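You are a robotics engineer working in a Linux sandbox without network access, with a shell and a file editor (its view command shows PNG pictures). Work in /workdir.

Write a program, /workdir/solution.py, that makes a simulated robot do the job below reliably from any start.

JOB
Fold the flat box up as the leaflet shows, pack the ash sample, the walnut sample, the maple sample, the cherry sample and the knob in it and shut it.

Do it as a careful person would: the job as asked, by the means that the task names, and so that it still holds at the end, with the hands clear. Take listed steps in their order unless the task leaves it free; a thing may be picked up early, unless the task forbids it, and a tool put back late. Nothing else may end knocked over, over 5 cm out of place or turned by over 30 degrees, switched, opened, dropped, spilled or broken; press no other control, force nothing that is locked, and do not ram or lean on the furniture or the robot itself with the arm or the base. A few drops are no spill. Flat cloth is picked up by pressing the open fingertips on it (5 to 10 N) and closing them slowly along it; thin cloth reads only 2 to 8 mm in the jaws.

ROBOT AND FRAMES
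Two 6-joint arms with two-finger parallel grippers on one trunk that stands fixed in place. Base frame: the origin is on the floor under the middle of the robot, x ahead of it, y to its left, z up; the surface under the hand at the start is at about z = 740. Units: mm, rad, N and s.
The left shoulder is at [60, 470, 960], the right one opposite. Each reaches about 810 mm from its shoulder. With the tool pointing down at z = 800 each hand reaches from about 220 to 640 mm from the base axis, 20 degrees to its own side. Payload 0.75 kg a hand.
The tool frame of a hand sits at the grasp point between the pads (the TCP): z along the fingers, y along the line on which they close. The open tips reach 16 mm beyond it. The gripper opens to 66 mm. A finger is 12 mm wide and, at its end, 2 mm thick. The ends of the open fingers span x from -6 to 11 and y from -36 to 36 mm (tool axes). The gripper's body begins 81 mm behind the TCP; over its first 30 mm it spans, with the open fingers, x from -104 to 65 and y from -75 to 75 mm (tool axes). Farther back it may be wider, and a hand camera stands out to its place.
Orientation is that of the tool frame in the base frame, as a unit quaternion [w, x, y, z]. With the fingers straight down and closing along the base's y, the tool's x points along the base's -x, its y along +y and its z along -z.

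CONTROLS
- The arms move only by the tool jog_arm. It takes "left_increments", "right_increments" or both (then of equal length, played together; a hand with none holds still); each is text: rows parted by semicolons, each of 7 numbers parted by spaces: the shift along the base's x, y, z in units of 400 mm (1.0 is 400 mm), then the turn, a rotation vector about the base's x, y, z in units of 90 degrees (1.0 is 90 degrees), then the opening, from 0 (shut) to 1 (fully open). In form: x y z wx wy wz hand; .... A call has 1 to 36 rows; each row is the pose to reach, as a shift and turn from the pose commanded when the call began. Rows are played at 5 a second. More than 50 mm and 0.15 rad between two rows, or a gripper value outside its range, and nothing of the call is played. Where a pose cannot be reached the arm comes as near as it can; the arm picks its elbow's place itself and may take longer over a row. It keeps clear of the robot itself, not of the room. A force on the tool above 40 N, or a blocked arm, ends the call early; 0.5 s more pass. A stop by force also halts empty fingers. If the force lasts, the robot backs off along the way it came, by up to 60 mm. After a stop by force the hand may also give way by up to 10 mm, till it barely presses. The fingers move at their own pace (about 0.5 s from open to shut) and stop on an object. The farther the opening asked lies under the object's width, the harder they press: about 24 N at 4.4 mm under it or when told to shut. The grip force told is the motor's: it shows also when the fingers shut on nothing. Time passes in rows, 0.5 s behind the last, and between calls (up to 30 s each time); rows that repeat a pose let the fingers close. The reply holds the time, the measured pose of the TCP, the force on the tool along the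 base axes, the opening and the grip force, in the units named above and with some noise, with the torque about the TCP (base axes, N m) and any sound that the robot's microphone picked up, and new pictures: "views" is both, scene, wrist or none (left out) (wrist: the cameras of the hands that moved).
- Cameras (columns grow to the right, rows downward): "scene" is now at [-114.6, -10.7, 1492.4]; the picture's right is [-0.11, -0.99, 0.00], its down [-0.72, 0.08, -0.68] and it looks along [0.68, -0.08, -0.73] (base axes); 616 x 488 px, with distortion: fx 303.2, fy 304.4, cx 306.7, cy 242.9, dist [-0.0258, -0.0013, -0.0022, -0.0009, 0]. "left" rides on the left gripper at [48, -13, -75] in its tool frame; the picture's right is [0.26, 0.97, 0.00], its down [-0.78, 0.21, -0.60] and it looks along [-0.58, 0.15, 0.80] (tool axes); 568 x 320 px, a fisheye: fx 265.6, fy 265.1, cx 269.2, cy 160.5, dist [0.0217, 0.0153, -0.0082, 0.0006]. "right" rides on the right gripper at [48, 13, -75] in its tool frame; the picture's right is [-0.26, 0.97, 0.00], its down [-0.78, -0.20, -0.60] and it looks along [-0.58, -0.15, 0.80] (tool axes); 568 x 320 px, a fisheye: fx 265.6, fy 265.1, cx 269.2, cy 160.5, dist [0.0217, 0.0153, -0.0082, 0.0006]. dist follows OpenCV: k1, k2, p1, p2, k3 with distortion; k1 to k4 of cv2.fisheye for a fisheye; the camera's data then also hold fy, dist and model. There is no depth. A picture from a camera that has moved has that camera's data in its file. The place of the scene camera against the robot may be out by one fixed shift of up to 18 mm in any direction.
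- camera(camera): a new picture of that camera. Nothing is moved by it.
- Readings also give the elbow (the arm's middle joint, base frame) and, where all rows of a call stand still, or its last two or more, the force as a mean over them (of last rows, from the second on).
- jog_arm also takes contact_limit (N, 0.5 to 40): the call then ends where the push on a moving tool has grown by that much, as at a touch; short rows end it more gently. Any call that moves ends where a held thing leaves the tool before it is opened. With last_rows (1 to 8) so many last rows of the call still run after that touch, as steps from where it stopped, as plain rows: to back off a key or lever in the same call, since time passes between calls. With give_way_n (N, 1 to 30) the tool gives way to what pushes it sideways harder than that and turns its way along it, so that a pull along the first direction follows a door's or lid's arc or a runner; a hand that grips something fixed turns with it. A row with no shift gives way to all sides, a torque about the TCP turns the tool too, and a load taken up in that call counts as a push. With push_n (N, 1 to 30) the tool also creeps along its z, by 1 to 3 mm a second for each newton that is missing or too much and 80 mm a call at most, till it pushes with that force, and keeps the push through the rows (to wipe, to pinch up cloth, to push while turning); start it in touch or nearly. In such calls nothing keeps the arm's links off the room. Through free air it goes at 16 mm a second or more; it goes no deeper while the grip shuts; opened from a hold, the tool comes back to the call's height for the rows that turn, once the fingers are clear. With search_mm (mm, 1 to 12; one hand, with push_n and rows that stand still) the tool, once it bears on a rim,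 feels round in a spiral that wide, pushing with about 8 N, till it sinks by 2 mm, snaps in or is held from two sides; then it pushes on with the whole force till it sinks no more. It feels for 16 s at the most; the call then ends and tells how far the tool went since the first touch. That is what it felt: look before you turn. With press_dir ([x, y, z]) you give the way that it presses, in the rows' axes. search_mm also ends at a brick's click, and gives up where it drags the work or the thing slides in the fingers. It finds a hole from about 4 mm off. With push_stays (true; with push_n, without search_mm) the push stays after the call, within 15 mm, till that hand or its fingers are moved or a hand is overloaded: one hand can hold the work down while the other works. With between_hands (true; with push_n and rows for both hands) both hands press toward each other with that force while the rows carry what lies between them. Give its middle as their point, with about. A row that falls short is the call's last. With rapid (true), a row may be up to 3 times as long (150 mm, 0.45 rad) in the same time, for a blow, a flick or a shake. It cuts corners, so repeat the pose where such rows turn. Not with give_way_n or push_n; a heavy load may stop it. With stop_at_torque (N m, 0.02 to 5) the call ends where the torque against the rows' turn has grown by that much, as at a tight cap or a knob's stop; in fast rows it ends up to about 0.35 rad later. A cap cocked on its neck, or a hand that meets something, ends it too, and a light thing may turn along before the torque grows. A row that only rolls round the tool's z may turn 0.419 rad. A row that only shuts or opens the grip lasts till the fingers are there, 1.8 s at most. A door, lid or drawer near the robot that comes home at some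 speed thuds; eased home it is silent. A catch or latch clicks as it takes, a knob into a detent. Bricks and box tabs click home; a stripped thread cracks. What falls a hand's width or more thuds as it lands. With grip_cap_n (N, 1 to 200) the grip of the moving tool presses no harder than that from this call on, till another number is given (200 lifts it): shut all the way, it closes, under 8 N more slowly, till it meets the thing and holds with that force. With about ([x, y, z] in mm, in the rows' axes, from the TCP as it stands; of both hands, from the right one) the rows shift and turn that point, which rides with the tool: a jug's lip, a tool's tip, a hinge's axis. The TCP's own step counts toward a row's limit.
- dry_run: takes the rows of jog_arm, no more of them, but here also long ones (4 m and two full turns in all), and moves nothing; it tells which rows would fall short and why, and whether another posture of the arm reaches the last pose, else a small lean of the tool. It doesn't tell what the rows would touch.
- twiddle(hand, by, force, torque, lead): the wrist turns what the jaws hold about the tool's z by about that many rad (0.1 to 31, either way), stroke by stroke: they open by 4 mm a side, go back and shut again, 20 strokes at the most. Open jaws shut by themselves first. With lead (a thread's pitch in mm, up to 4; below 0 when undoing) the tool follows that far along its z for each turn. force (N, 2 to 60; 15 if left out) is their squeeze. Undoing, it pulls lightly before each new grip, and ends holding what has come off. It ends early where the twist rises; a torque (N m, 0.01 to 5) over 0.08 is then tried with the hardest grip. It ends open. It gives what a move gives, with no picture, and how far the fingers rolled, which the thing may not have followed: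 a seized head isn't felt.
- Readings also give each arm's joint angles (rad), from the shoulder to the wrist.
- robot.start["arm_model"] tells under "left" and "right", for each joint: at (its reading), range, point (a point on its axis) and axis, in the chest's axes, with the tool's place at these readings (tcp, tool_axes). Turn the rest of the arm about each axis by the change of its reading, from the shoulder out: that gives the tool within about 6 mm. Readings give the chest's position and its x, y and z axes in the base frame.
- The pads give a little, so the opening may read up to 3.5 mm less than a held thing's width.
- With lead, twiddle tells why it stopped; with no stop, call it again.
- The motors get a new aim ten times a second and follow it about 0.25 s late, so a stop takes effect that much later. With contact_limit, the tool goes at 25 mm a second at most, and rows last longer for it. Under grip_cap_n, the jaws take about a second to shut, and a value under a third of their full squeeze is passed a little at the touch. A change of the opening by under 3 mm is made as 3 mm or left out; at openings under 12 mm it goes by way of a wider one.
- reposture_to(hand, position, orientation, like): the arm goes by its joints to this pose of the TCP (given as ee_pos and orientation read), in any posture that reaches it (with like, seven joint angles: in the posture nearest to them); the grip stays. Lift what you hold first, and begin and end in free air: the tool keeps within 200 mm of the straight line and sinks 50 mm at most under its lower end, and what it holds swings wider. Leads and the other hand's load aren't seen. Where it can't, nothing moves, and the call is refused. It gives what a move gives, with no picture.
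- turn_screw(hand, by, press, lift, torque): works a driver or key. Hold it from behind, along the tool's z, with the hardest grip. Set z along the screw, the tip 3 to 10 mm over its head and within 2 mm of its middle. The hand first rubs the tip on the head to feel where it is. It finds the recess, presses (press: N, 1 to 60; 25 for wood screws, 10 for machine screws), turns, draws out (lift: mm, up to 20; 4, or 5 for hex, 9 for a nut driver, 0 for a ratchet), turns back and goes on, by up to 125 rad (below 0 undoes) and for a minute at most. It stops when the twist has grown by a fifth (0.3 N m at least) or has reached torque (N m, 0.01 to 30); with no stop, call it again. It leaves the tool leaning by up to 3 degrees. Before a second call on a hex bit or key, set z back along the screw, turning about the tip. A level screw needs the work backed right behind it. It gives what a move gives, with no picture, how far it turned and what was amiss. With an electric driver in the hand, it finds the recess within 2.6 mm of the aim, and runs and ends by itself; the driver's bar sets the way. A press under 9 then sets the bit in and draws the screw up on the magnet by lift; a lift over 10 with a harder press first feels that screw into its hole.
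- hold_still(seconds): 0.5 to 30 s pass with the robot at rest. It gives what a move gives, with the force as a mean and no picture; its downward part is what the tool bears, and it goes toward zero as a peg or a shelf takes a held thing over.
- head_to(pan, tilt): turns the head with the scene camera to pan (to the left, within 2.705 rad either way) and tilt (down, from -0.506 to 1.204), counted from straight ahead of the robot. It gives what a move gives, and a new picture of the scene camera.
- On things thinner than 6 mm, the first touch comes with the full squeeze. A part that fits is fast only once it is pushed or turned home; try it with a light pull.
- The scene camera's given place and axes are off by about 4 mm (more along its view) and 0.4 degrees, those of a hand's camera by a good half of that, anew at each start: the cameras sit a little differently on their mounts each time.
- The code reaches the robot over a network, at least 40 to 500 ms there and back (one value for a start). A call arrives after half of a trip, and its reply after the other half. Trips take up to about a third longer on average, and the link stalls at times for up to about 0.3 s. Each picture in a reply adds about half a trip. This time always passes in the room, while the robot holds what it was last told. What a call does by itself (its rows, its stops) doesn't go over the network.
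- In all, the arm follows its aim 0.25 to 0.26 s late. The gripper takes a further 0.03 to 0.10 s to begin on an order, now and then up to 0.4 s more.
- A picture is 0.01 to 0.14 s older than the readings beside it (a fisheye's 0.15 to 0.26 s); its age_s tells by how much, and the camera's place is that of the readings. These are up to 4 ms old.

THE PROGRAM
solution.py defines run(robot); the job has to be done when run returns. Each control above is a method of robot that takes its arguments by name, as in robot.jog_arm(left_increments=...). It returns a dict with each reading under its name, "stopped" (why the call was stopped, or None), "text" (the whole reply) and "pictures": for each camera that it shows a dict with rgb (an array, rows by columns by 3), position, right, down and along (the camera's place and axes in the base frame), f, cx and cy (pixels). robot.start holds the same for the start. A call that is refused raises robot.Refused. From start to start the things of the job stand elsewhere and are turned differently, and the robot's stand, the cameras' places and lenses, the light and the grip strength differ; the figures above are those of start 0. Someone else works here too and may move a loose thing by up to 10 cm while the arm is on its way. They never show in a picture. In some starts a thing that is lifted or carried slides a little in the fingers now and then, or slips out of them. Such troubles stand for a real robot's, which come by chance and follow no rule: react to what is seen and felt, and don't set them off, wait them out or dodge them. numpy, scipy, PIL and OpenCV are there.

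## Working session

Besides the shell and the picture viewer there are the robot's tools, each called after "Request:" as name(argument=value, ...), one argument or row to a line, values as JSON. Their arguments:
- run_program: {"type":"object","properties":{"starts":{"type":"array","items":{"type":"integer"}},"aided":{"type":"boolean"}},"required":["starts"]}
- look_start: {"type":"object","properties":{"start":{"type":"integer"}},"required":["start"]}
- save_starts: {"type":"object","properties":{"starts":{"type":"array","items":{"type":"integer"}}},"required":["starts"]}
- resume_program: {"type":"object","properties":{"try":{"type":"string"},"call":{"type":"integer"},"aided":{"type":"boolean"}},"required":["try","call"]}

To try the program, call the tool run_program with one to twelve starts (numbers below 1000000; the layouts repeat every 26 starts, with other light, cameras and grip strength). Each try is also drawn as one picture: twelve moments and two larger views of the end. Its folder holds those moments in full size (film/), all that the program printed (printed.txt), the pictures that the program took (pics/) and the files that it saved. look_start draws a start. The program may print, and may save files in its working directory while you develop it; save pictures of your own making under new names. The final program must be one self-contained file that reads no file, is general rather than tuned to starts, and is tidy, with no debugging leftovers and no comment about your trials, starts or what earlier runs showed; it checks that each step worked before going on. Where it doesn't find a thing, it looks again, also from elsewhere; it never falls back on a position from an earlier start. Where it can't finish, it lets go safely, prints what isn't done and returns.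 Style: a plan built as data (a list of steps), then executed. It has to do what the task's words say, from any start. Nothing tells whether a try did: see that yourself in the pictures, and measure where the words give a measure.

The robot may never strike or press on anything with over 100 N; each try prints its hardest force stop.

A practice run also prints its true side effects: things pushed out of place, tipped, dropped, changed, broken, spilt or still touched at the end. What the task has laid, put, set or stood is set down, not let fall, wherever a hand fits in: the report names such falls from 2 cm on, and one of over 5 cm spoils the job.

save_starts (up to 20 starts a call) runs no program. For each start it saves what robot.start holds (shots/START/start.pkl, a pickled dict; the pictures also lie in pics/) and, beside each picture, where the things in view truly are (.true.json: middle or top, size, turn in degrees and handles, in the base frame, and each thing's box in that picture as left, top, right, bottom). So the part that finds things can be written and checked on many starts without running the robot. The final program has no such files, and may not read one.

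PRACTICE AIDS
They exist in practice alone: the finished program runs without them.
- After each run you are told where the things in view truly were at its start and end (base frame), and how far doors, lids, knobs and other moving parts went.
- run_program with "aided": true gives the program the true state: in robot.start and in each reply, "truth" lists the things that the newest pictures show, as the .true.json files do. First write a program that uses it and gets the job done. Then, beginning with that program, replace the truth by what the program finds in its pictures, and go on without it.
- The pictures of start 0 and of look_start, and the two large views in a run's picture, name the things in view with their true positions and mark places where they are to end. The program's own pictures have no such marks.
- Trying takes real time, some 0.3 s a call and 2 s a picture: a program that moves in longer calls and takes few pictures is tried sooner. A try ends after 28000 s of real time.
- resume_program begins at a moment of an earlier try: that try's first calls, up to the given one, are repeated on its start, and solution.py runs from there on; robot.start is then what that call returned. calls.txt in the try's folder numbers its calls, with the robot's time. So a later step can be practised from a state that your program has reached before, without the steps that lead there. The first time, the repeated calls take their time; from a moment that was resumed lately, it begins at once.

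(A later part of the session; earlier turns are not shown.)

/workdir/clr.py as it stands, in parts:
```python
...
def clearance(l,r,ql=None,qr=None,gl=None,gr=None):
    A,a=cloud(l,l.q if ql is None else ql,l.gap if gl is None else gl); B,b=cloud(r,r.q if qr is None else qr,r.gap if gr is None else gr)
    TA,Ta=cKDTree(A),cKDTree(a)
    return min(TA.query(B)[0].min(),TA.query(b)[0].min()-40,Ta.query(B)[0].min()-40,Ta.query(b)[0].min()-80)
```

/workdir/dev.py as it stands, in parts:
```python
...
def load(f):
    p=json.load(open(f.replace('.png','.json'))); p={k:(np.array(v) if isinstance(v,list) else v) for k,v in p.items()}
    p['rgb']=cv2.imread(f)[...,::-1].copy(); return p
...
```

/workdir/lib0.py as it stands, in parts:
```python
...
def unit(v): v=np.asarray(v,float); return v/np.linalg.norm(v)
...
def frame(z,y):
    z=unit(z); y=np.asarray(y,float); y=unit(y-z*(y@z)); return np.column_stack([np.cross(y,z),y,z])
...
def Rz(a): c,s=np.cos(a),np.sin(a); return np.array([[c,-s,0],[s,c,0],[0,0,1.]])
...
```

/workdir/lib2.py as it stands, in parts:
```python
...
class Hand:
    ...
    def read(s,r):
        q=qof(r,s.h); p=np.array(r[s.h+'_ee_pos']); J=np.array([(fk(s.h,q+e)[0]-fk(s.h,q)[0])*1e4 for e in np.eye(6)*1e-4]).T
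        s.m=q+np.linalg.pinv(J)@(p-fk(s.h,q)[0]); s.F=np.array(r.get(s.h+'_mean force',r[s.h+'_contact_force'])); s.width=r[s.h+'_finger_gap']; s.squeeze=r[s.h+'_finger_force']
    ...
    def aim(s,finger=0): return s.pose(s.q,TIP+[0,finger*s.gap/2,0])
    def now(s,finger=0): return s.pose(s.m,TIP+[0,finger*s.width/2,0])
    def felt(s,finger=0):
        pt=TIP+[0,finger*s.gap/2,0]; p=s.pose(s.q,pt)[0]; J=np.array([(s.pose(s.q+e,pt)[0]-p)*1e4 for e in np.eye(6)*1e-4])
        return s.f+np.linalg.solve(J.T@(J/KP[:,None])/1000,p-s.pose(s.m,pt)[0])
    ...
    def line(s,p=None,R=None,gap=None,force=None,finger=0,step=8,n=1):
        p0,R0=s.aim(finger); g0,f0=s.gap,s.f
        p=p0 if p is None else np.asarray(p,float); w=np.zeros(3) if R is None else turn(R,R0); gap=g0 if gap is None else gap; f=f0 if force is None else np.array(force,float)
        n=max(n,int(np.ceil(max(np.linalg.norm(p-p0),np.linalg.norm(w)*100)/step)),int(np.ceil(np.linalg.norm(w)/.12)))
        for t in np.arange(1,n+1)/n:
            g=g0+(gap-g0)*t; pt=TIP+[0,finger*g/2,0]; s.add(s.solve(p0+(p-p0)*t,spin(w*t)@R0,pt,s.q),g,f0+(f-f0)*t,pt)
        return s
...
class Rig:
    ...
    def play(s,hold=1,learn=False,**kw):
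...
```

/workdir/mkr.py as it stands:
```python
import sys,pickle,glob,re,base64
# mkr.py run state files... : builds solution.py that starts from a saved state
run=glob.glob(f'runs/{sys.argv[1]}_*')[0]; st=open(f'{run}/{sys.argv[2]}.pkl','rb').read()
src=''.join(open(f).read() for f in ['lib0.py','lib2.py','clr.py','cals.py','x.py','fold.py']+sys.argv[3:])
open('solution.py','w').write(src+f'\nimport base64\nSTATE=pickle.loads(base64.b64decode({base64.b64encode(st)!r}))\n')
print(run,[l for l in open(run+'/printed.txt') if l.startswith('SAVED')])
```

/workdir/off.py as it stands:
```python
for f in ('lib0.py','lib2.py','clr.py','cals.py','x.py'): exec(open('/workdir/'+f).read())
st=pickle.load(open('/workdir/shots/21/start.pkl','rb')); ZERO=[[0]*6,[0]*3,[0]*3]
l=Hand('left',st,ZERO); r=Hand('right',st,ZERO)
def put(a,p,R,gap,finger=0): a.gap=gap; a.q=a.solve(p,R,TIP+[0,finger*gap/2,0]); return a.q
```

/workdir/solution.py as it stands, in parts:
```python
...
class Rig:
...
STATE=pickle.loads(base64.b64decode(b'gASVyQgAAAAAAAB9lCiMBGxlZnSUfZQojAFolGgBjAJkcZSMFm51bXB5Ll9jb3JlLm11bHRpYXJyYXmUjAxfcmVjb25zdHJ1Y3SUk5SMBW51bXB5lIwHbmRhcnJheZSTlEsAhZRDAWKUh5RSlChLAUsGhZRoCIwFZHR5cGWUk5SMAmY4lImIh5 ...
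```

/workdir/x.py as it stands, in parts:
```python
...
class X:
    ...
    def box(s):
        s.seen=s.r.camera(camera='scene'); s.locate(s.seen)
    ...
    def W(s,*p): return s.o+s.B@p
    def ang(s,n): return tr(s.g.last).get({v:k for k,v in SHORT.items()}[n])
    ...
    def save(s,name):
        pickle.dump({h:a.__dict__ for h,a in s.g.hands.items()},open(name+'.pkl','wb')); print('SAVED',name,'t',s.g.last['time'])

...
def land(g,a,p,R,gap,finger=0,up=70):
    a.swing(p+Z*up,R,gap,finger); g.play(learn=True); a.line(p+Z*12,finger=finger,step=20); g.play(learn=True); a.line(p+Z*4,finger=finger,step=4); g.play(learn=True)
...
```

Request:
resume_program(
  try="runs/017_start21",
  call=65,
  aided=true,
)

```text
start 21: the program ran to its end; ended at 219 s after 50 calls; force stops 0; side effects: sample box is still touched; picture: runs/020_start21/film.png
truly, at the start (base frame, mm): flat box middle [431.0, -215.0, 741.0], turned -179.0 degrees; ash sample middle [331.0, 35.0, 749.0], turned -56.0 degrees; flat box inside top [432.0, -216.0, 743.0], turned -179.0 degrees; walnut sample middle [426.0, 51.0, 749.0], turned -94.0 degrees; maple sample middle [598.0, 55.0, 749.0], turned -74.0 degrees; cherry sample middle [415.0, 126.0, 749.0], turned -91.0 degrees; knob middle [515.0, 127.0, 754.0], turned -86.0 degrees; flat box right front ear middle [313.0, -98.0, 741.0], turned to -0.0 degrees (shut 90.0, open 0.0); flat box front wall middle [430.0, -97.0, 741.0], turned to -0.0 degrees (shut 90.0, open 0.0); flat box wall top middle [430.0, -68.0, 741.0], turned to -0.0 degrees (shut 90.0, open 0.0); flat box right side middle [314.0, -216.0, 741.0], turned to 0.0 degrees (shut 90.0, open 0.0); flat box inner wall middle [429.0,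 -40.0, 741.0], turned to -0.0 degrees (shut 90.0, open 0.0); flat box left front ear middle [547.0, -96.0, 741.0], turned to -0.0 degrees (shut 90.0, open 0.0); flat box right back ear middle [316.0, -333.0, 741.0], turned to 0.0 degrees (shut 90.0, open 0.0); flat box left side middle [549.0, -213.0, 741.0], turned to 0.0 degrees (shut 90.0, open 0.0); flat box back wall middle [433.0, -332.0, 741.0], turned to -0.0 degrees (shut 90.0, open 0.0)
truly, at the end (base frame, mm): flat box middle [429.0, 39.0, 741.0], turned 179.0 degrees; ash sample middle [472.0, 310.0, 749.0], turned -180.0 degrees; flat box inside top [429.0, 37.0, 743.0], turned 179.0 degrees; walnut sample middle [541.0, 305.0, 749.0], turned 179.0 degrees; maple sample middle [607.0, 306.0, 749.0], turned 179.0 degrees; cherry sample middle [333.0, 308.0, 749.0], turned 179.0 degrees; knob middle [404.0, 305.0, 754.0], turned -139.0 degrees; flat box right side middle [312.0, 42.0, 742.0], turned to 0.3 degrees (shut 90.0, open 0.0); flat box back wall middle [427.0, -78.0, 741.0], turned to 0.0 degrees (shut 90.0, open 0.0); flat box right front ear middle [315.0, 159.0, 742.0], turned to 0.0 degrees (shut 90.0, open 0.0); flat box left side middle [546.0, 36.0, 742.0], turned to 0.0 degrees (shut 90.0, open 0.0); flat box left back ear middle [544.0, -80.0, 742.0], turned to 0.0 degrees (shut 90.0, open 0.0); flat box right back ear middle [310.0, -75.0, 742.0], turned to 0.0 degrees (shut 90.0, open 0.0); flat box front wall middle [432.0, 156.0, 742.0], turned to 0.0 degrees (shut 90.0, open 0.0); flat box wall top middle [432.0, 185.0, 742.0], turned to 0.0 degrees (shut 90.0, open 0.0); flat box left front ear middle [549.0, 154.0, 742.0], turned to 0.0 degrees (shut 90.0, open 0.0)
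truly, parts that move: flat box right front ear turns from 90 (shut) to 0 (open) degrees: -0 at the start, -0 to -0 on the way, 0 at the end; flat box front wall turns from 90 (shut) to 0 (open) degrees: -0 at the start, -0 to -0 on the way, 0 at the end; flat box wall top turns from 90 (shut) to 0 (open) degrees: -0 at the start, -0 to -0 on the way, 0 at the end; flat box right side turns from 90 (shut) to 0 (open) degrees: 0 at the start, 0 to 4.6 on the way, 0.3 at the end; flat box inner wall turns from 90 (shut) to 0 (open) degrees: -0 at the start, -0 to -0 on the way, 0 at the end; flat box left front ear turns from 90 (shut) to 0 (open) degrees: -0 at the start, -0 to -0 on the way, 0 at the end; flat box right back ear turns from 90 (shut) to 0 (open) degrees: 0 at the start, 0 to 0 on the way, 0 at the end; flat box left side turns from 90 (shut) to 0 (open) degrees: 0 at the start, 0 to 0 on the way, 0 at the end
table x 55.8 z 0.6 [-3.  4.  9.] [ 1. -2. -5.] 66.0 0.4 0.0
edge x 51.9 z 0.7 [-18.   4.  11.] [12. -3. -6.] 66.0 0.4 -0.0
unload x 51.9 z 0.9 [-15.   5.   9.] [ 9. -3. -3.] 66.0 0.2 -0.0
1 x 51.9 z 0.9 [-12.   1.   3.] [ 9. -1. -1.] 66.0 1.0 0.0
2 x 51.7 z 0.9 [-14.   1.   0.] [8. 0. 1.] 66.0 0.6 0.1
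3 x 51.7 z 0.9 [-11.  -0.  -2.] [7. 1. 3.] 66.0 0.3 0.1
4.5 x 51.7 z 0.9 [-9. -3. -4.] [7. 3. 6.] 66.0 0.3 0.1
6 x 51.9 z 2.4 [-9. -2. -3.] [8. 1. 3.] 66.0 0.2 0.3
8 x 51.8 z 2.9 [-9. -2. -4.] [7. 2. 6.] 66.0 0.1 0.4
10 x 20.6 z 9.2 [-0.  1. -2.] [  3. -10.  -6.] 66.0 0.1 0.1
table x 57.6 z 0.6 [-5.  8. 12.] [ 2. -3. -7.] 66.0 0.2 0.1
edge x 51.4 z 0.6 [-18.   7.   8.] [12. -2. -5.] 66.0 0.8 -0.0
unload x 51.4 z 0.6 [-16.   9.   7.] [ 9. -2. -2.] 66.0 0.5 -0.0
1 x 51.3 z 0.7 [-14.   1.   0.] [ 9. -1. -1.] 66.0 0.2 0.0
2 x 51.4 z 1.0 [-12.   3.  -3.] [ 8. -1.  0.] 66.0 0.6 0.5
3 x 51.3 z 1.3 [-12.   2.  -1.] [8. 0. 1.] 66.0 0.7 0.8
4.5 x 51.2 z 1.3 [-11.   0.  -3.] [7. 2. 4.] 66.0 0.6 0.8
6 x 51.4 z 1.2 [-14.   2.  -4.] [7. 3. 7.] 66.0 0.5 0.8
8 x 51.2 z 3.1 [-13.   0.  -4.] [7. 3. 7.] 66.0 0.5 2.8
10 x 51.2 z 4.7 [-12.   0.  -4.] [7. 3. 7.] 66.0 0.3 4.6
table x 56.9 z 0.3 [-2.  4.  9.] [ 2. -2. -5.] 66.0 0.5 0.0
edge x 51.4 z 0.6 [-24.   7.   9.] [12. -3. -6.] 66.0 0.5 0.1
unload x 51.4 z 0.7 [-18.   7.   7.] [ 9. -3. -3.] 66.0 0.1 0.2
1 x 51.4 z 0.7 [-15.   3.   3.] [ 9. -2. -1.] 66.0 0.3 0.2
2 x 51.5 z 0.7 [-15.   4.   1.] [ 9. -2. -0.] 66.0 0.4 0.2
3 x 51.5 z 0.7 [-14.   4.   0.] [ 8. -1.  1.] 66.0 0.7 0.2
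4.5 x 51.5 z 0.7 [-14.   2.  -1.] [ 8. -0.  3.] 66.0 0.4 0.2
6 x 51.5 z 0.9 [-13.   2.  -2.] [8. 0. 5.] 66.0 0.8 0.4
8 x 51.4 z 1.1 [-13.   1.  -3.] [7. 1. 7.] 66.0 0.0 0.7
10 x 51.4 z 1.4 [-12.   1.  -4.] [7. 2. 9.] 66.0 1.1 1.1
```

```bash
cd /workdir
cat > fold.py <<'E'
def lean(n,side,tilt,over=0,roll=1):
    """closing along n, body leaning along side by tilt; over: the pushing face overhangs"""
    z=-Z*np.cos(rad(tilt))-side*np.sin(rad(tilt)); b=rad(over); return frame(z*np.cos(b)+n*np.sin(b),roll*(n*np.cos(b)-z*np.sin(b)))
def low(R): return 6.5*abs(R[2,0])
def hold(g,a,p,R,f=20,gap=66):
    p=p+Z*(low(R)+abs(R[2,1])*gap/2); land(g,a,p,R,gap); a.line(p,step=2); a.line(force=[0,0,-f],n=3); g.play()
def bring(x,a,o,yaw=0,f=20):
    g=x.g
    for k in range(3):
        p,R=a.now(); T=Rz(rad(yaw-x.yaw)); q=np.r_[o,740]+T@(p-x.o); q[2]=a.aim()[0][2]
        if np.linalg.norm(q-p)<5 and abs(yaw-x.yaw)<2: break
        a.line(force=unit((q-p)*[1,1,0])*5-10*Z,n=2); a.line(q,T@a.aim()[1],step=10); g.play()
        for j in range(3):
            if np.linalg.norm((a.now()[0]-q)[:2])<3: break
            a.line(force=[*a.felt()[:2],-10],n=2); g.play()
        a.line(np.r_[a.now()[0][:2],q[2]],force=[0,0,-f],n=2); g.play(); x.box()
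class Crease:
    def __init__(s,x,name,H,n,L,a,Rf,b,T=.5):
        s.x,s.name,s.H,s.n,s.L,s.a,s.b,s.T=x,name,x.W(*H,1.5),x.B@[*n,0],L,a,b,T; s.R=Rf; s.F=int(np.sign(Rf(0)[:,1]@s.n)); s.down=-b.f[2]
    def out(s,t): return s.n*np.cos(rad(t))+Z*np.sin(rad(t))
    def at(s,t,r,off=1.5): return s.H+r*s.out(t)-off*s.out(t+90)
    def rep(s,tag):
        p,R=s.a.now(s.F); p=p-s.H-Z*low(R); s.x.rep(f'{tag} r{np.hypot(p@s.n,p[2]):.1f} ph{np.degrees(np.arctan2(p[2],p@s.n)):.1f} felt{(s.a.felt(s.F)@s.x.B).round()} Fa{(s.a.F@s.x.B).round()}')
    def push(s,p,f,t=0,**kw):
        R=s.R(t); s.a.line(None if p is None else p+Z*low(R),R,force=f,finger=s.F,**kw); s.b.line(force=-f*[1,1,0]-Z*s.down,n=len(s.a.rows)-len(s.b.rows))
    def lift(s,f=8,top=32):
        g,a,F=s.x.g,s.a,s.F; p=s.at(0,s.L+4); R=s.R(0)
        land(g,a,p+Z*low(R),R,66,F); s.push(p,-3*Z,step=2); g.play(); s.rep('table')
        s.push(s.at(0,s.L),-s.n*(f+3)-3*Z,step=2); g.play(2); s.rep('edge')
        s.push(None,-s.n*f,n=2)
        for t in np.arange(2,top+1,2): s.push(s.at(t,s.L),-f*s.out(t)+s.out(t+90)*min(t/12,1)*s.torque(t)/s.L,step=3)
        g.play(2); s.rep('lift')
        s.push(s.at(top-10,s.L+10),0*Z,step=4); s.push(s.at(0,s.L+6)+Z*2,0*Z,step=8); g.play(); s.rep('free')
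    def torque(s,t): return 1000*s.T*(.4*t+7.2)/43
    def bend(s,angles,grip=11):
        g,a,F=s.x.g,s.a,s.F; extra=np.zeros(2)
        for t in angles:
            r=s.L-np.interp(t,[45,90],[0,grip]); rad_f=np.interp(t,[40,70],[6,0]); off=np.interp(t,[0,40,90],[4,4,1.5])
            f=s.out(t+90)*(s.torque(t)/r*min(t/20,1)+extra[0])+s.out(t)*(extra[1]-rad_f)
            s.push(s.at(t,r,off if t else 1),f,t,step=4); g.play(); s.rep(f'bend{t}')
            d=a.felt(F)-f; extra+=[.7*d@s.out(t+90),.7*d@s.out(t)*(t>50)]
    def free(s,t0,t1):
        for t in np.linspace(t0,t1,6)[1:]: s.push(s.at(t,s.L-8,3),s.a.f*(.5 if t>t1 else 0),t,step=6)
        s.x.g.play(2); s.rep('free')
E
cat > e9.py <<'E'
def run(robot):
    x=X(robot,21,STATE); g=x.g; r=g.right; l=g.left; U,V=x.B[:,0],x.B[:,1]
    hold(g,l,x.W(10,24,3),lean(U,V,38,0,1)); bring(x,l,(435,-130)); U,V=x.B[:,0],x.B[:,1]; x.save('s2')
    c=Crease(x,'Ns',(-91.5,-22),(-1,0),51,r,lambda t:lean(-U,-V,np.interp(t,[30,100],[8,35]),-5,1),l)
    c.lift()
    if x.ang('Ns')<3: return
    c.bend([0,15,30,45,60,75,90]); c.free(90,30); c.bend([45,60,75,90])
    g.last=robot.hold_still(seconds=30); c.rep('held'); c.free(90,30)
    c.bend([45,60,75,90,105,120,135,150,160]); robot.camera(camera='left'); c.free(160,70)
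    x.save('s3')
E
python3 - <<'E'
exec(open('/workdir/off.py').read()); exec(open('/workdir/fold.py').read()); np.set_printoptions(precision=2)
U,V=np.eye(3)[:2]; o=np.array([435,-130,740.])
R=lean(U,V,38,0,1); print(R[:,0],put(l,o+[10,24,6],R,66))
for p,t in (([-147,-22,3],8),([-110,-22,43],20),([-92,-22,43],31),([-52,-22,18],35)): R=lean(-U,-V,t,-5,1); F=np.sign(R[:,1]@-U); print(R[:,0],put(r,o+p,R,66,F),clearance(l,r))
E
python3 mkr.py 017 s1 e9.py
```

```text
[ 0.    0.79 -0.62] [ 0.86  1.22  0.65  0.58  0.82 -1.02]
[-0.   -0.99 -0.14] [ 0.88  0.49  1.99  0.05  0.5  -0.73] 35.41441554462945
[-0.   -0.94 -0.34] [ 0.72  0.4   2.01  0.45  0.47 -1.21] 41.37350377207888
[ 0.   -0.86 -0.52] [ 0.61  0.43  2.05  1.01  0.45 -1.81] 35.930639301325456
[ 0.   -0.82 -0.57] [ 0.52  0.57  1.94  1.17  0.51 -2.04] 20.595065047357778
runs/017_start21 ['SAVED s1 t 148.6\n']
```

Request:
resume_program(
  try="runs/017_start21",
  call=65,
  aided=true,
)

```text
start 21: the program crashed; ended at 157 s after 5 calls; force stops 0; side effects: sample box is still touched; picture: runs/021_start21/film.png
truly, at the start (base frame, mm): flat box middle [431.0, -215.0, 741.0], turned -179.0 degrees; ash sample middle [331.0, 35.0, 749.0], turned -56.0 degrees; flat box inside top [432.0, -216.0, 743.0], turned -179.0 degrees; walnut sample middle [426.0, 51.0, 749.0], turned -94.0 degrees; maple sample middle [598.0, 55.0, 749.0], turned -74.0 degrees; cherry sample middle [415.0, 126.0, 749.0], turned -91.0 degrees; knob middle [515.0, 127.0, 754.0], turned -86.0 degrees; flat box right front ear middle [313.0, -98.0, 741.0], turned to -0.0 degrees (shut 90.0, open 0.0); flat box front wall middle [430.0, -97.0, 741.0], turned to -0.0 degrees (shut 90.0, open 0.0); flat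 box wall top middle [430.0, -68.0, 741.0], turned to -0.0 degrees (shut 90.0, open 0.0); flat box right side middle [314.0, -216.0, 741.0], turned to 0.0 degrees (shut 90.0, open 0.0); flat box inner wall middle [429.0, -40.0, 741.0], turned to -0.0 degrees (shut 90.0, open 0.0); flat box left front ear middle [547.0, -96.0, 741.0], turned to -0.0 degrees (shut 90.0, open 0.0); flat box right back ear middle [316.0, -333.0, 741.0], turned to 0.0 degrees (shut 90.0, open 0.0); flat box left side middle [549.0, -213.0, 741.0], turned to 0.0 degrees (shut 90.0, open 0.0); flat box back wall middle [433.0, -332.0, 741.0], turned to -0.0 degrees (shut 90.0, open 0.0)
truly, at the end (base frame, mm): flat box middle [428.0, 41.0, 741.0], turned 180.0 degrees; ash sample middle [472.0, 310.0, 749.0], turned -180.0 degrees; flat box inside top [428.0, 39.0, 743.0], turned 180.0 degrees; walnut sample middle [541.0, 305.0, 749.0], turned 179.0 degrees; maple sample middle [607.0, 306.0, 749.0], turned 179.0 degrees; cherry sample middle [333.0, 308.0, 749.0], turned 179.0 degrees; knob middle [404.0, 305.0, 754.0], turned -139.0 degrees; flat box front wall middle [429.0, 158.0, 742.0], turned to 0.0 degrees (shut 90.0, open 0.0); flat box left side middle [545.0, 40.0, 742.0], turned to 0.0 degrees (shut 90.0, open 0.0); flat box wall top middle [429.0, 187.0, 742.0], turned to 0.0 degrees (shut 90.0, open 0.0); flat box right side middle [311.0, 41.0, 742.0], turned to 0.0 degrees (shut 90.0, open 0.0); flat box left front ear middle [546.0, 157.0, 742.0], turned to 0.0 degrees (shut 90.0, open 0.0); flat box inner wall middle [429.0, 215.0, 742.0], turned to 0.0 degrees (shut 90.0, open 0.0); flat box back wall middle [427.0, -77.0, 741.0], turned to 0.0 degrees (shut 90.0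, open 0.0); flat box right front ear middle [312.0, 159.0, 742.0], turned to 0.0 degrees (shut 90.0, open 0.0); flat box left back ear middle [544.0, -77.0, 742.0], turned to 0.0 degrees (shut 90.0, open 0.0)
truly, parts that move: flat box right front ear turns from 90 (shut) to 0 (open) degrees: -0 at the start, -0 to -0 on the way, 0 at the end; flat box front wall turns from 90 (shut) to 0 (open) degrees: -0 at the start, -0 to -0 on the way, 0 at the end; flat box wall top turns from 90 (shut) to 0 (open) degrees: -0 at the start, -0 to -0 on the way, 0 at the end; flat box right side turns from 90 (shut) to 0 (open) degrees: 0 at the start, 0 to 0 on the way, 0 at the end; flat box inner wall turns from 90 (shut) to 0 (open) degrees: -0 at the start, -0 to -0 on the way, 0 at the end; flat box left front ear turns from 90 (shut) to 0 (open) degrees: -0 at the start, -0 to -0 on the way, 0 at the end; flat box right back ear turns from 90 (shut) to 0 (open) degrees: 0 at the start, 0 to 0 on the way, 0 at the end; flat box left side turns from 90 (shut) to 0 (open) degrees: 0 at the start, 0 to 0 on the way, 0 at the end
Traceback (most recent call last):
  File "solution.py", line 312, in run
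    hold(g,l,x.W(10,24,3),lean(U,V,38,0,1)); bring(x,l,(435,-130)); U,V=x.B[:,0],x.B[:,1]; x.save('s2')
                                             ~~~~~^^^^^^^^^^^^^^^^
  File "solution.py", line 277, in bring
    a.line(force=unit((q-p)*[1,1,0])*5-10*Z,n=2); a.line(q,T@a.aim()[1],step=10); g.play()
                                                  ~~~~~~^^^^^^^^^^^^^^^^^^^^^^^^
  File "solution.py", line 149, in line
    g=g0+(gap-g0)*t; pt=TIP+[0,finger*g/2,0]; s.add(s.solve(p0+(p-p0)*t,spin(w*t)@R0,pt,s.q),g,f0+(f-f0)*t,pt)
                                                    ~~~~~~~^^^^^^^^^^^^^^^^^^^^^^^^^^^^^^^^^
  File "solution.py", line 138, in solve
    if (q<LO).any() or (q>HI).any(): raise ValueError(f'{s.h} joint limit {p} {q}')
                                     ^^^^^^^^^^^^^^^^^^^^^^^^^^^^^^^^^^^^^^^^^^^^^^
ValueError: left joint limit [ 444.7 -108.1  747. ] [ 0.9  1.2  0.6  0.6  0.8 -1. ]
```

```bash
cd /workdir && cat > dry.py <<'E'
import sys
G={'__name__':'dry'}; exec(open('solution.py').read(),G); np=G['np']; X,Rig=G['X'],G['Rig']
o=eval(sys.argv[1]) if len(sys.argv)>1 else (428,41)
import pickle
class R:
    start=pickle.load(open('shots/21/start.pkl','rb'))
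    def __getattr__(s,n): return lambda **k:s.start
def play(s,hold=1,learn=False,**kw):
    H=[a for a in s.hands.values() if a.rows]; n=max(len(a.rows) for a in H)
    at=lambda a,k:a.rows[min(k,len(a.rows)-1)] if a.rows else (0,0,a.gap,a.q)
    c=min(G['clearance'](s.left,s.right,at(s.left,k)[3],at(s.right,k)[3],at(s.left,k)[2],at(s.right,k)[2]) for k in range(n)); f=sys._getframe(1); where=f'{f.f_code.co_name}:{f.f_lineno}<{f.f_back.f_lineno}'
    if c<22: print('clearance',round(c),where)
    for a in H:
        Q=np.array([r[3] for r in a.rows]); z=min(G['cloud'](a,r[3],r[2])[0][-len(G['HULL']):,2].min() for r in a.rows)-740
        if z<15: print('low body',a.h,round(z),where)
        if len(Q)>1 and np.abs(np.diff(Q,axis=0)).max()>.25: print('jump',a.h,np.abs(np.diff(Q,axis=0)).max(0).round(2),where)
        if Q[:,2].min()<.5 or np.abs(Q[:,4]).min()<.2 or Q[:,1].max()>1.17 or np.abs(Q[:,[3,5]]).max()>2.9: print('near limit',a.h,Q.min(0).round(2).tolist(),Q.max(0).round(2).tolist(),where)
        a.rows=[]; a.m=a.q.copy(); a.width=a.gap
    return s.last
Rig.play=play; Rig.home=lambda s:None
def box(s):
    if not hasattr(s,'o'): s.o=np.array([*o,740.]); s.yaw=0; s.B=np.eye(3)
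X.box=box; X.ang=lambda s,n:88; X.rep=lambda *a,**k:None; X.save=lambda *a:None; X.locate=lambda *a:None
b0=G['bring']
def bring(x,a,o,yaw=0,f=20):
    p,Rm=a.aim(); T=G['Rz'](np.radians(yaw-x.yaw)); a.line(np.r_[o,740]+T@(p-x.o),T@Rm,step=10); x.g.play(); x.o=np.r_[o,740.]; x.yaw=yaw; x.B=T@x.B
G['bring']=bring
G['run'](R()); print('dry ok')
E
sed -i 's/(435,-130)/(435,-55)/' e9.py; python3 mkr.py 017 s1 e9.py; python3 dry.py
```

```text
runs/017_start21 ['SAVED s1 t 148.6\n']
clearance 22 bend:305<318
dry ok
```

Request:
resume_program(
  try="runs/017_start21",
  call=65,
  aided=true,
)

```text
start 21: the program ran to its end; ended at 180 s after 16 calls; force stops 0; side effects: sample box is still touched; picture: runs/022_start21/film.png
truly, at the start (base frame, mm): flat box middle [431.0, -215.0, 741.0], turned -179.0 degrees; ash sample middle [331.0, 35.0, 749.0], turned -56.0 degrees; flat box inside top [432.0, -216.0, 743.0], turned -179.0 degrees; walnut sample middle [426.0, 51.0, 749.0], turned -94.0 degrees; maple sample middle [598.0, 55.0, 749.0], turned -74.0 degrees; cherry sample middle [415.0, 126.0, 749.0], turned -91.0 degrees; knob middle [515.0, 127.0, 754.0], turned -86.0 degrees; flat box right front ear middle [313.0, -98.0, 741.0], turned to -0.0 degrees (shut 90.0, open 0.0); flat box front wall middle [430.0, -97.0, 741.0], turned to -0.0 degrees (shut 90.0, open 0.0); flat box wall top middle [430.0, -68.0, 741.0], turned to -0.0 degrees (shut 90.0, open 0.0); flat box right side middle [314.0, -216.0, 741.0], turned to 0.0 degrees (shut 90.0, open 0.0); flat box inner wall middle [429.0, -40.0, 741.0], turned to -0.0 degrees (shut 90.0, open 0.0); flat box left front ear middle [547.0, -96.0, 741.0], turned to -0.0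 degrees (shut 90.0, open 0.0); flat box right back ear middle [316.0, -333.0, 741.0], turned to 0.0 degrees (shut 90.0, open 0.0); flat box left side middle [549.0, -213.0, 741.0], turned to 0.0 degrees (shut 90.0, open 0.0); flat box back wall middle [433.0, -332.0, 741.0], turned to -0.0 degrees (shut 90.0, open 0.0)
truly, at the end (base frame, mm): flat box middle [440.0, -52.0, 741.0], turned -176.0 degrees; ash sample middle [472.0, 310.0, 749.0], turned -180.0 degrees; walnut sample middle [541.0, 305.0, 749.0], turned 179.0 degrees; maple sample middle [607.0, 306.0, 749.0], turned 179.0 degrees; cherry sample middle [333.0, 308.0, 749.0], turned 179.0 degrees; knob middle [404.0, 305.0, 754.0], turned -139.0 degrees; flat box right side middle [323.0, -61.0, 742.0], turned to 1.1 degrees (shut 90.0, open 0.0); flat box front wall middle [431.0, 65.0, 742.0], turned to 0.0 degrees (shut 90.0, open 0.0); flat box right back ear middle [332.0, -177.0, 742.0], turned to 0.0 degrees (shut 90.0, open 0.0); flat box left side middle [556.0, -43.0, 742.0], turned to 0.0 degrees (shut 90.0, open 0.0); flat box wall top middle [429.0, 94.0, 742.0], turned to 0.0 degrees (shut 90.0, open 0.0); flat box right front ear middle [314.0, 57.0, 742.0], turned to 0.0 degrees (shut 90.0, open 0.0); flat box left front ear middle [547.0, 74.0, 742.0], turned to 0.0 degrees (shut 90.0, open 0.0); flat box back wall middle [448.0, -169.0, 741.0], turned to 0.0 degrees (shut 90.0, open 0.0); flat box inner wall middle [426.0, 122.0, 742.0], turned to 0.0 degrees (shut 90.0, open 0.0); flat box left back ear middle [565.0, -159.0, 742.0], turned to 0.0 degrees (shut 90.0, open 0.0)
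truly, parts that move: flat box right front ear turns from 90 (shut) to 0 (open) degrees: -0 at the start, -0 to -0 on the way, 0 at the end; flat box front wall turns from 90 (shut) to 0 (open) degrees: -0 at the start, -0 to -0 on the way, 0 at the end; flat box wall top turns from 90 (shut) to 0 (open) degrees: -0 at the start, -0 to -0 on the way, 0 at the end; flat box right side turns from 90 (shut) to 0 (open) degrees: 0 at the start, 0 to 1.1 on the way, 1.1 at the end; flat box inner wall turns from 90 (shut) to 0 (open) degrees: -0 at the start, -0 to -0 on the way, 0 at the end; flat box left front ear turns from 90 (shut) to 0 (open) degrees: -0 at the start, -0 to -0 on the way, 0 at the end; flat box right back ear turns from 90 (shut) to 0 (open) degrees: 0 at the start, 0 to 0 on the way, 0 at the end; flat box left side turns from 90 (shut) to 0 (open) degrees: 0 at the start, 0 to 0 on the way, 0 at the end
SAVED s2 t 162.8
table r55.6 ph-2.1 felt[ 1.  2. -4.] Fa[ 0. -0.  8.] box [437, -55, 741] -178  
edge r46.8 ph-2.7 felt[11.  3. -4.] Fa[-17.  -2.   6.] box [440, -52, 741] -176  
lift r29.6 ph76.8 felt[ 1.  3. -3.] Fa[-0.  1. -2.] box [440, -52, 741] -176  Ns=1
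free r51.9 ph1.6 felt[-1.  1. -1.] Fa[1. 0. 1.] box [440, -52, 741] -176  Ns=1
```

```bash
cd /workdir && cat > e9.py <<'E'
def run(robot):
    x=X(robot,21,STATE); g=x.g; r=g.right; l=g.left; U,V=x.B[:,0],x.B[:,1]
    hold(g,l,x.W(18,10,3),lean(U,V,38,0,1)); bring(x,l,(435,-55)); U,V=x.B[:,0],x.B[:,1]; x.save('s2')
    for k,(f,ln,over,down) in enumerate([(10,0,-3,4),(6,0,-3,4),(14,0,-3,4),(10,10,-3,4),(10,0,-8,4),(10,0,-3,10),(6,10,-3,10),(14,10,-3,10),(8,0,-3,4),(8,10,-5,4)]):
        x.box(); U,V=x.B[:,0],x.B[:,1]
        s=Crease(x,'Ns',(-91.5,((l.now()[0]-x.o)@V)-5),(-1,0),51,r,lambda t:lean(-U,-V,ln,over,1),l); a,F=r,s.F; p=s.at(0,s.L+4); R=s.R(0); out=[]
        def rep():
            p=a.now(F)[0]-s.H; out.append('%.1f,%.1f F%.0f,%.0f a%.0f'%(p@s.n,p[2]+1.5-low(R),a.F@s.n,a.F[2],x.ang('Ns'))); return p@s.n
        land(g,a,p+Z*low(R),R,66,F,30); s.push(p,-3*Z,step=2); g.play()
        s.push(s.at(0,s.L),-s.n*(f+3)-3*Z,step=2); g.play(2); L=rep()
        s.push(s.at(0,L),-s.n*(f+3)-down*Z,n=2); g.play(2); L=rep()
        for T in ((1,2,3),(4.5,6,8),(10,12,14)):
            for t in T: s.push(s.at(t,L),-f*s.out(t)+s.out(t+90)*min(t/12,1)*s.torque(t)/s.L,step=3)
            g.play(1)
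            if rep()<L-6 or x.ang('Ns')>7: break
        print(f,ln,over,down,' | '.join(out),'OK' if x.ang('Ns')>5 else 'fail',x.o[:2],round(x.yaw,1))
        s.push(s.at(20,s.L+10),0*Z,step=4); g.play()
E
python3 mkr.py 017 s1 e9.py; python3 dry.py | sort | uniq
```

```text
runs/017_start21 ['SAVED s1 t 148.6\n']
10 0 -3 10 51.0,0.0 F-4,-0 a88 | 51.0,0.0 F-4,-0 a88 | 51.0,2.7 F-4,-0 a88 OK [435. -55.] 0
10 0 -3 4 51.0,0.0 F-4,-0 a88 | 51.0,0.0 F-4,-0 a88 | 51.0,2.7 F-4,-0 a88 OK [435. -55.] 0
10 0 -8 4 51.0,0.0 F-4,-0 a88 | 51.0,0.0 F-4,-0 a88 | 51.0,2.7 F-4,-0 a88 OK [435. -55.] 0
10 10 -3 4 51.0,-0.0 F-4,-0 a88 | 51.0,-0.0 F-4,-0 a88 | 51.0,2.7 F-4,-0 a88 OK [435. -55.] 0
14 0 -3 4 51.0,0.0 F-4,-0 a88 | 51.0,0.0 F-4,-0 a88 | 51.0,2.7 F-4,-0 a88 OK [435. -55.] 0
14 10 -3 10 51.0,-0.0 F-4,-0 a88 | 51.0,-0.0 F-4,-0 a88 | 51.0,2.7 F-4,-0 a88 OK [435. -55.] 0
6 0 -3 4 51.0,-0.0 F-4,-0 a88 | 51.0,-0.0 F-4,-0 a88 | 51.0,2.7 F-4,-0 a88 OK [435. -55.] 0
6 10 -3 10 51.0,-0.0 F-4,-0 a88 | 51.0,-0.0 F-4,-0 a88 | 51.0,2.7 F-4,-0 a88 OK [435. -55.] 0
8 0 -3 4 51.0,0.0 F-4,-0 a88 | 51.0,0.0 F-4,-0 a88 | 51.0,2.7 F-4,-0 a88 OK [435. -55.] 0
8 10 -5 4 51.0,0.0 F-4,-0 a88 | 51.0,0.0 F-4,-0 a88 | 51.0,2.7 F-4,-0 a88 OK [435. -55.] 0
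clearance 10 run:323<28
clearance 10 run:326<28
clearance 11 land:249<318
clearance 12 land:249<318
clearance 12 run:319<28
clearance 12 run:320<28
clearance 12 run:323<28
clearance 13 land:249<318
clearance 13 run:318<28
clearance 14 run:319<28
clearance 14 run:320<28
clearance 14 run:323<28
clearance 14 run:326<28
clearance 16 land:249<318
clearance 16 run:318<28
clearance 17 run:326<28
clearance 18 land:249<318
clearance 18 run:318<28
clearance 19 land:249<318
clearance 4 land:249<318
clearance 8 land:249<318
clearance 8 run:318<28
clearance 8 run:319<28
clearance 8 run:320<28
clearance 8 run:323<28
clearance 8 run:326<28
clearance 9 land:249<318
dry ok
```

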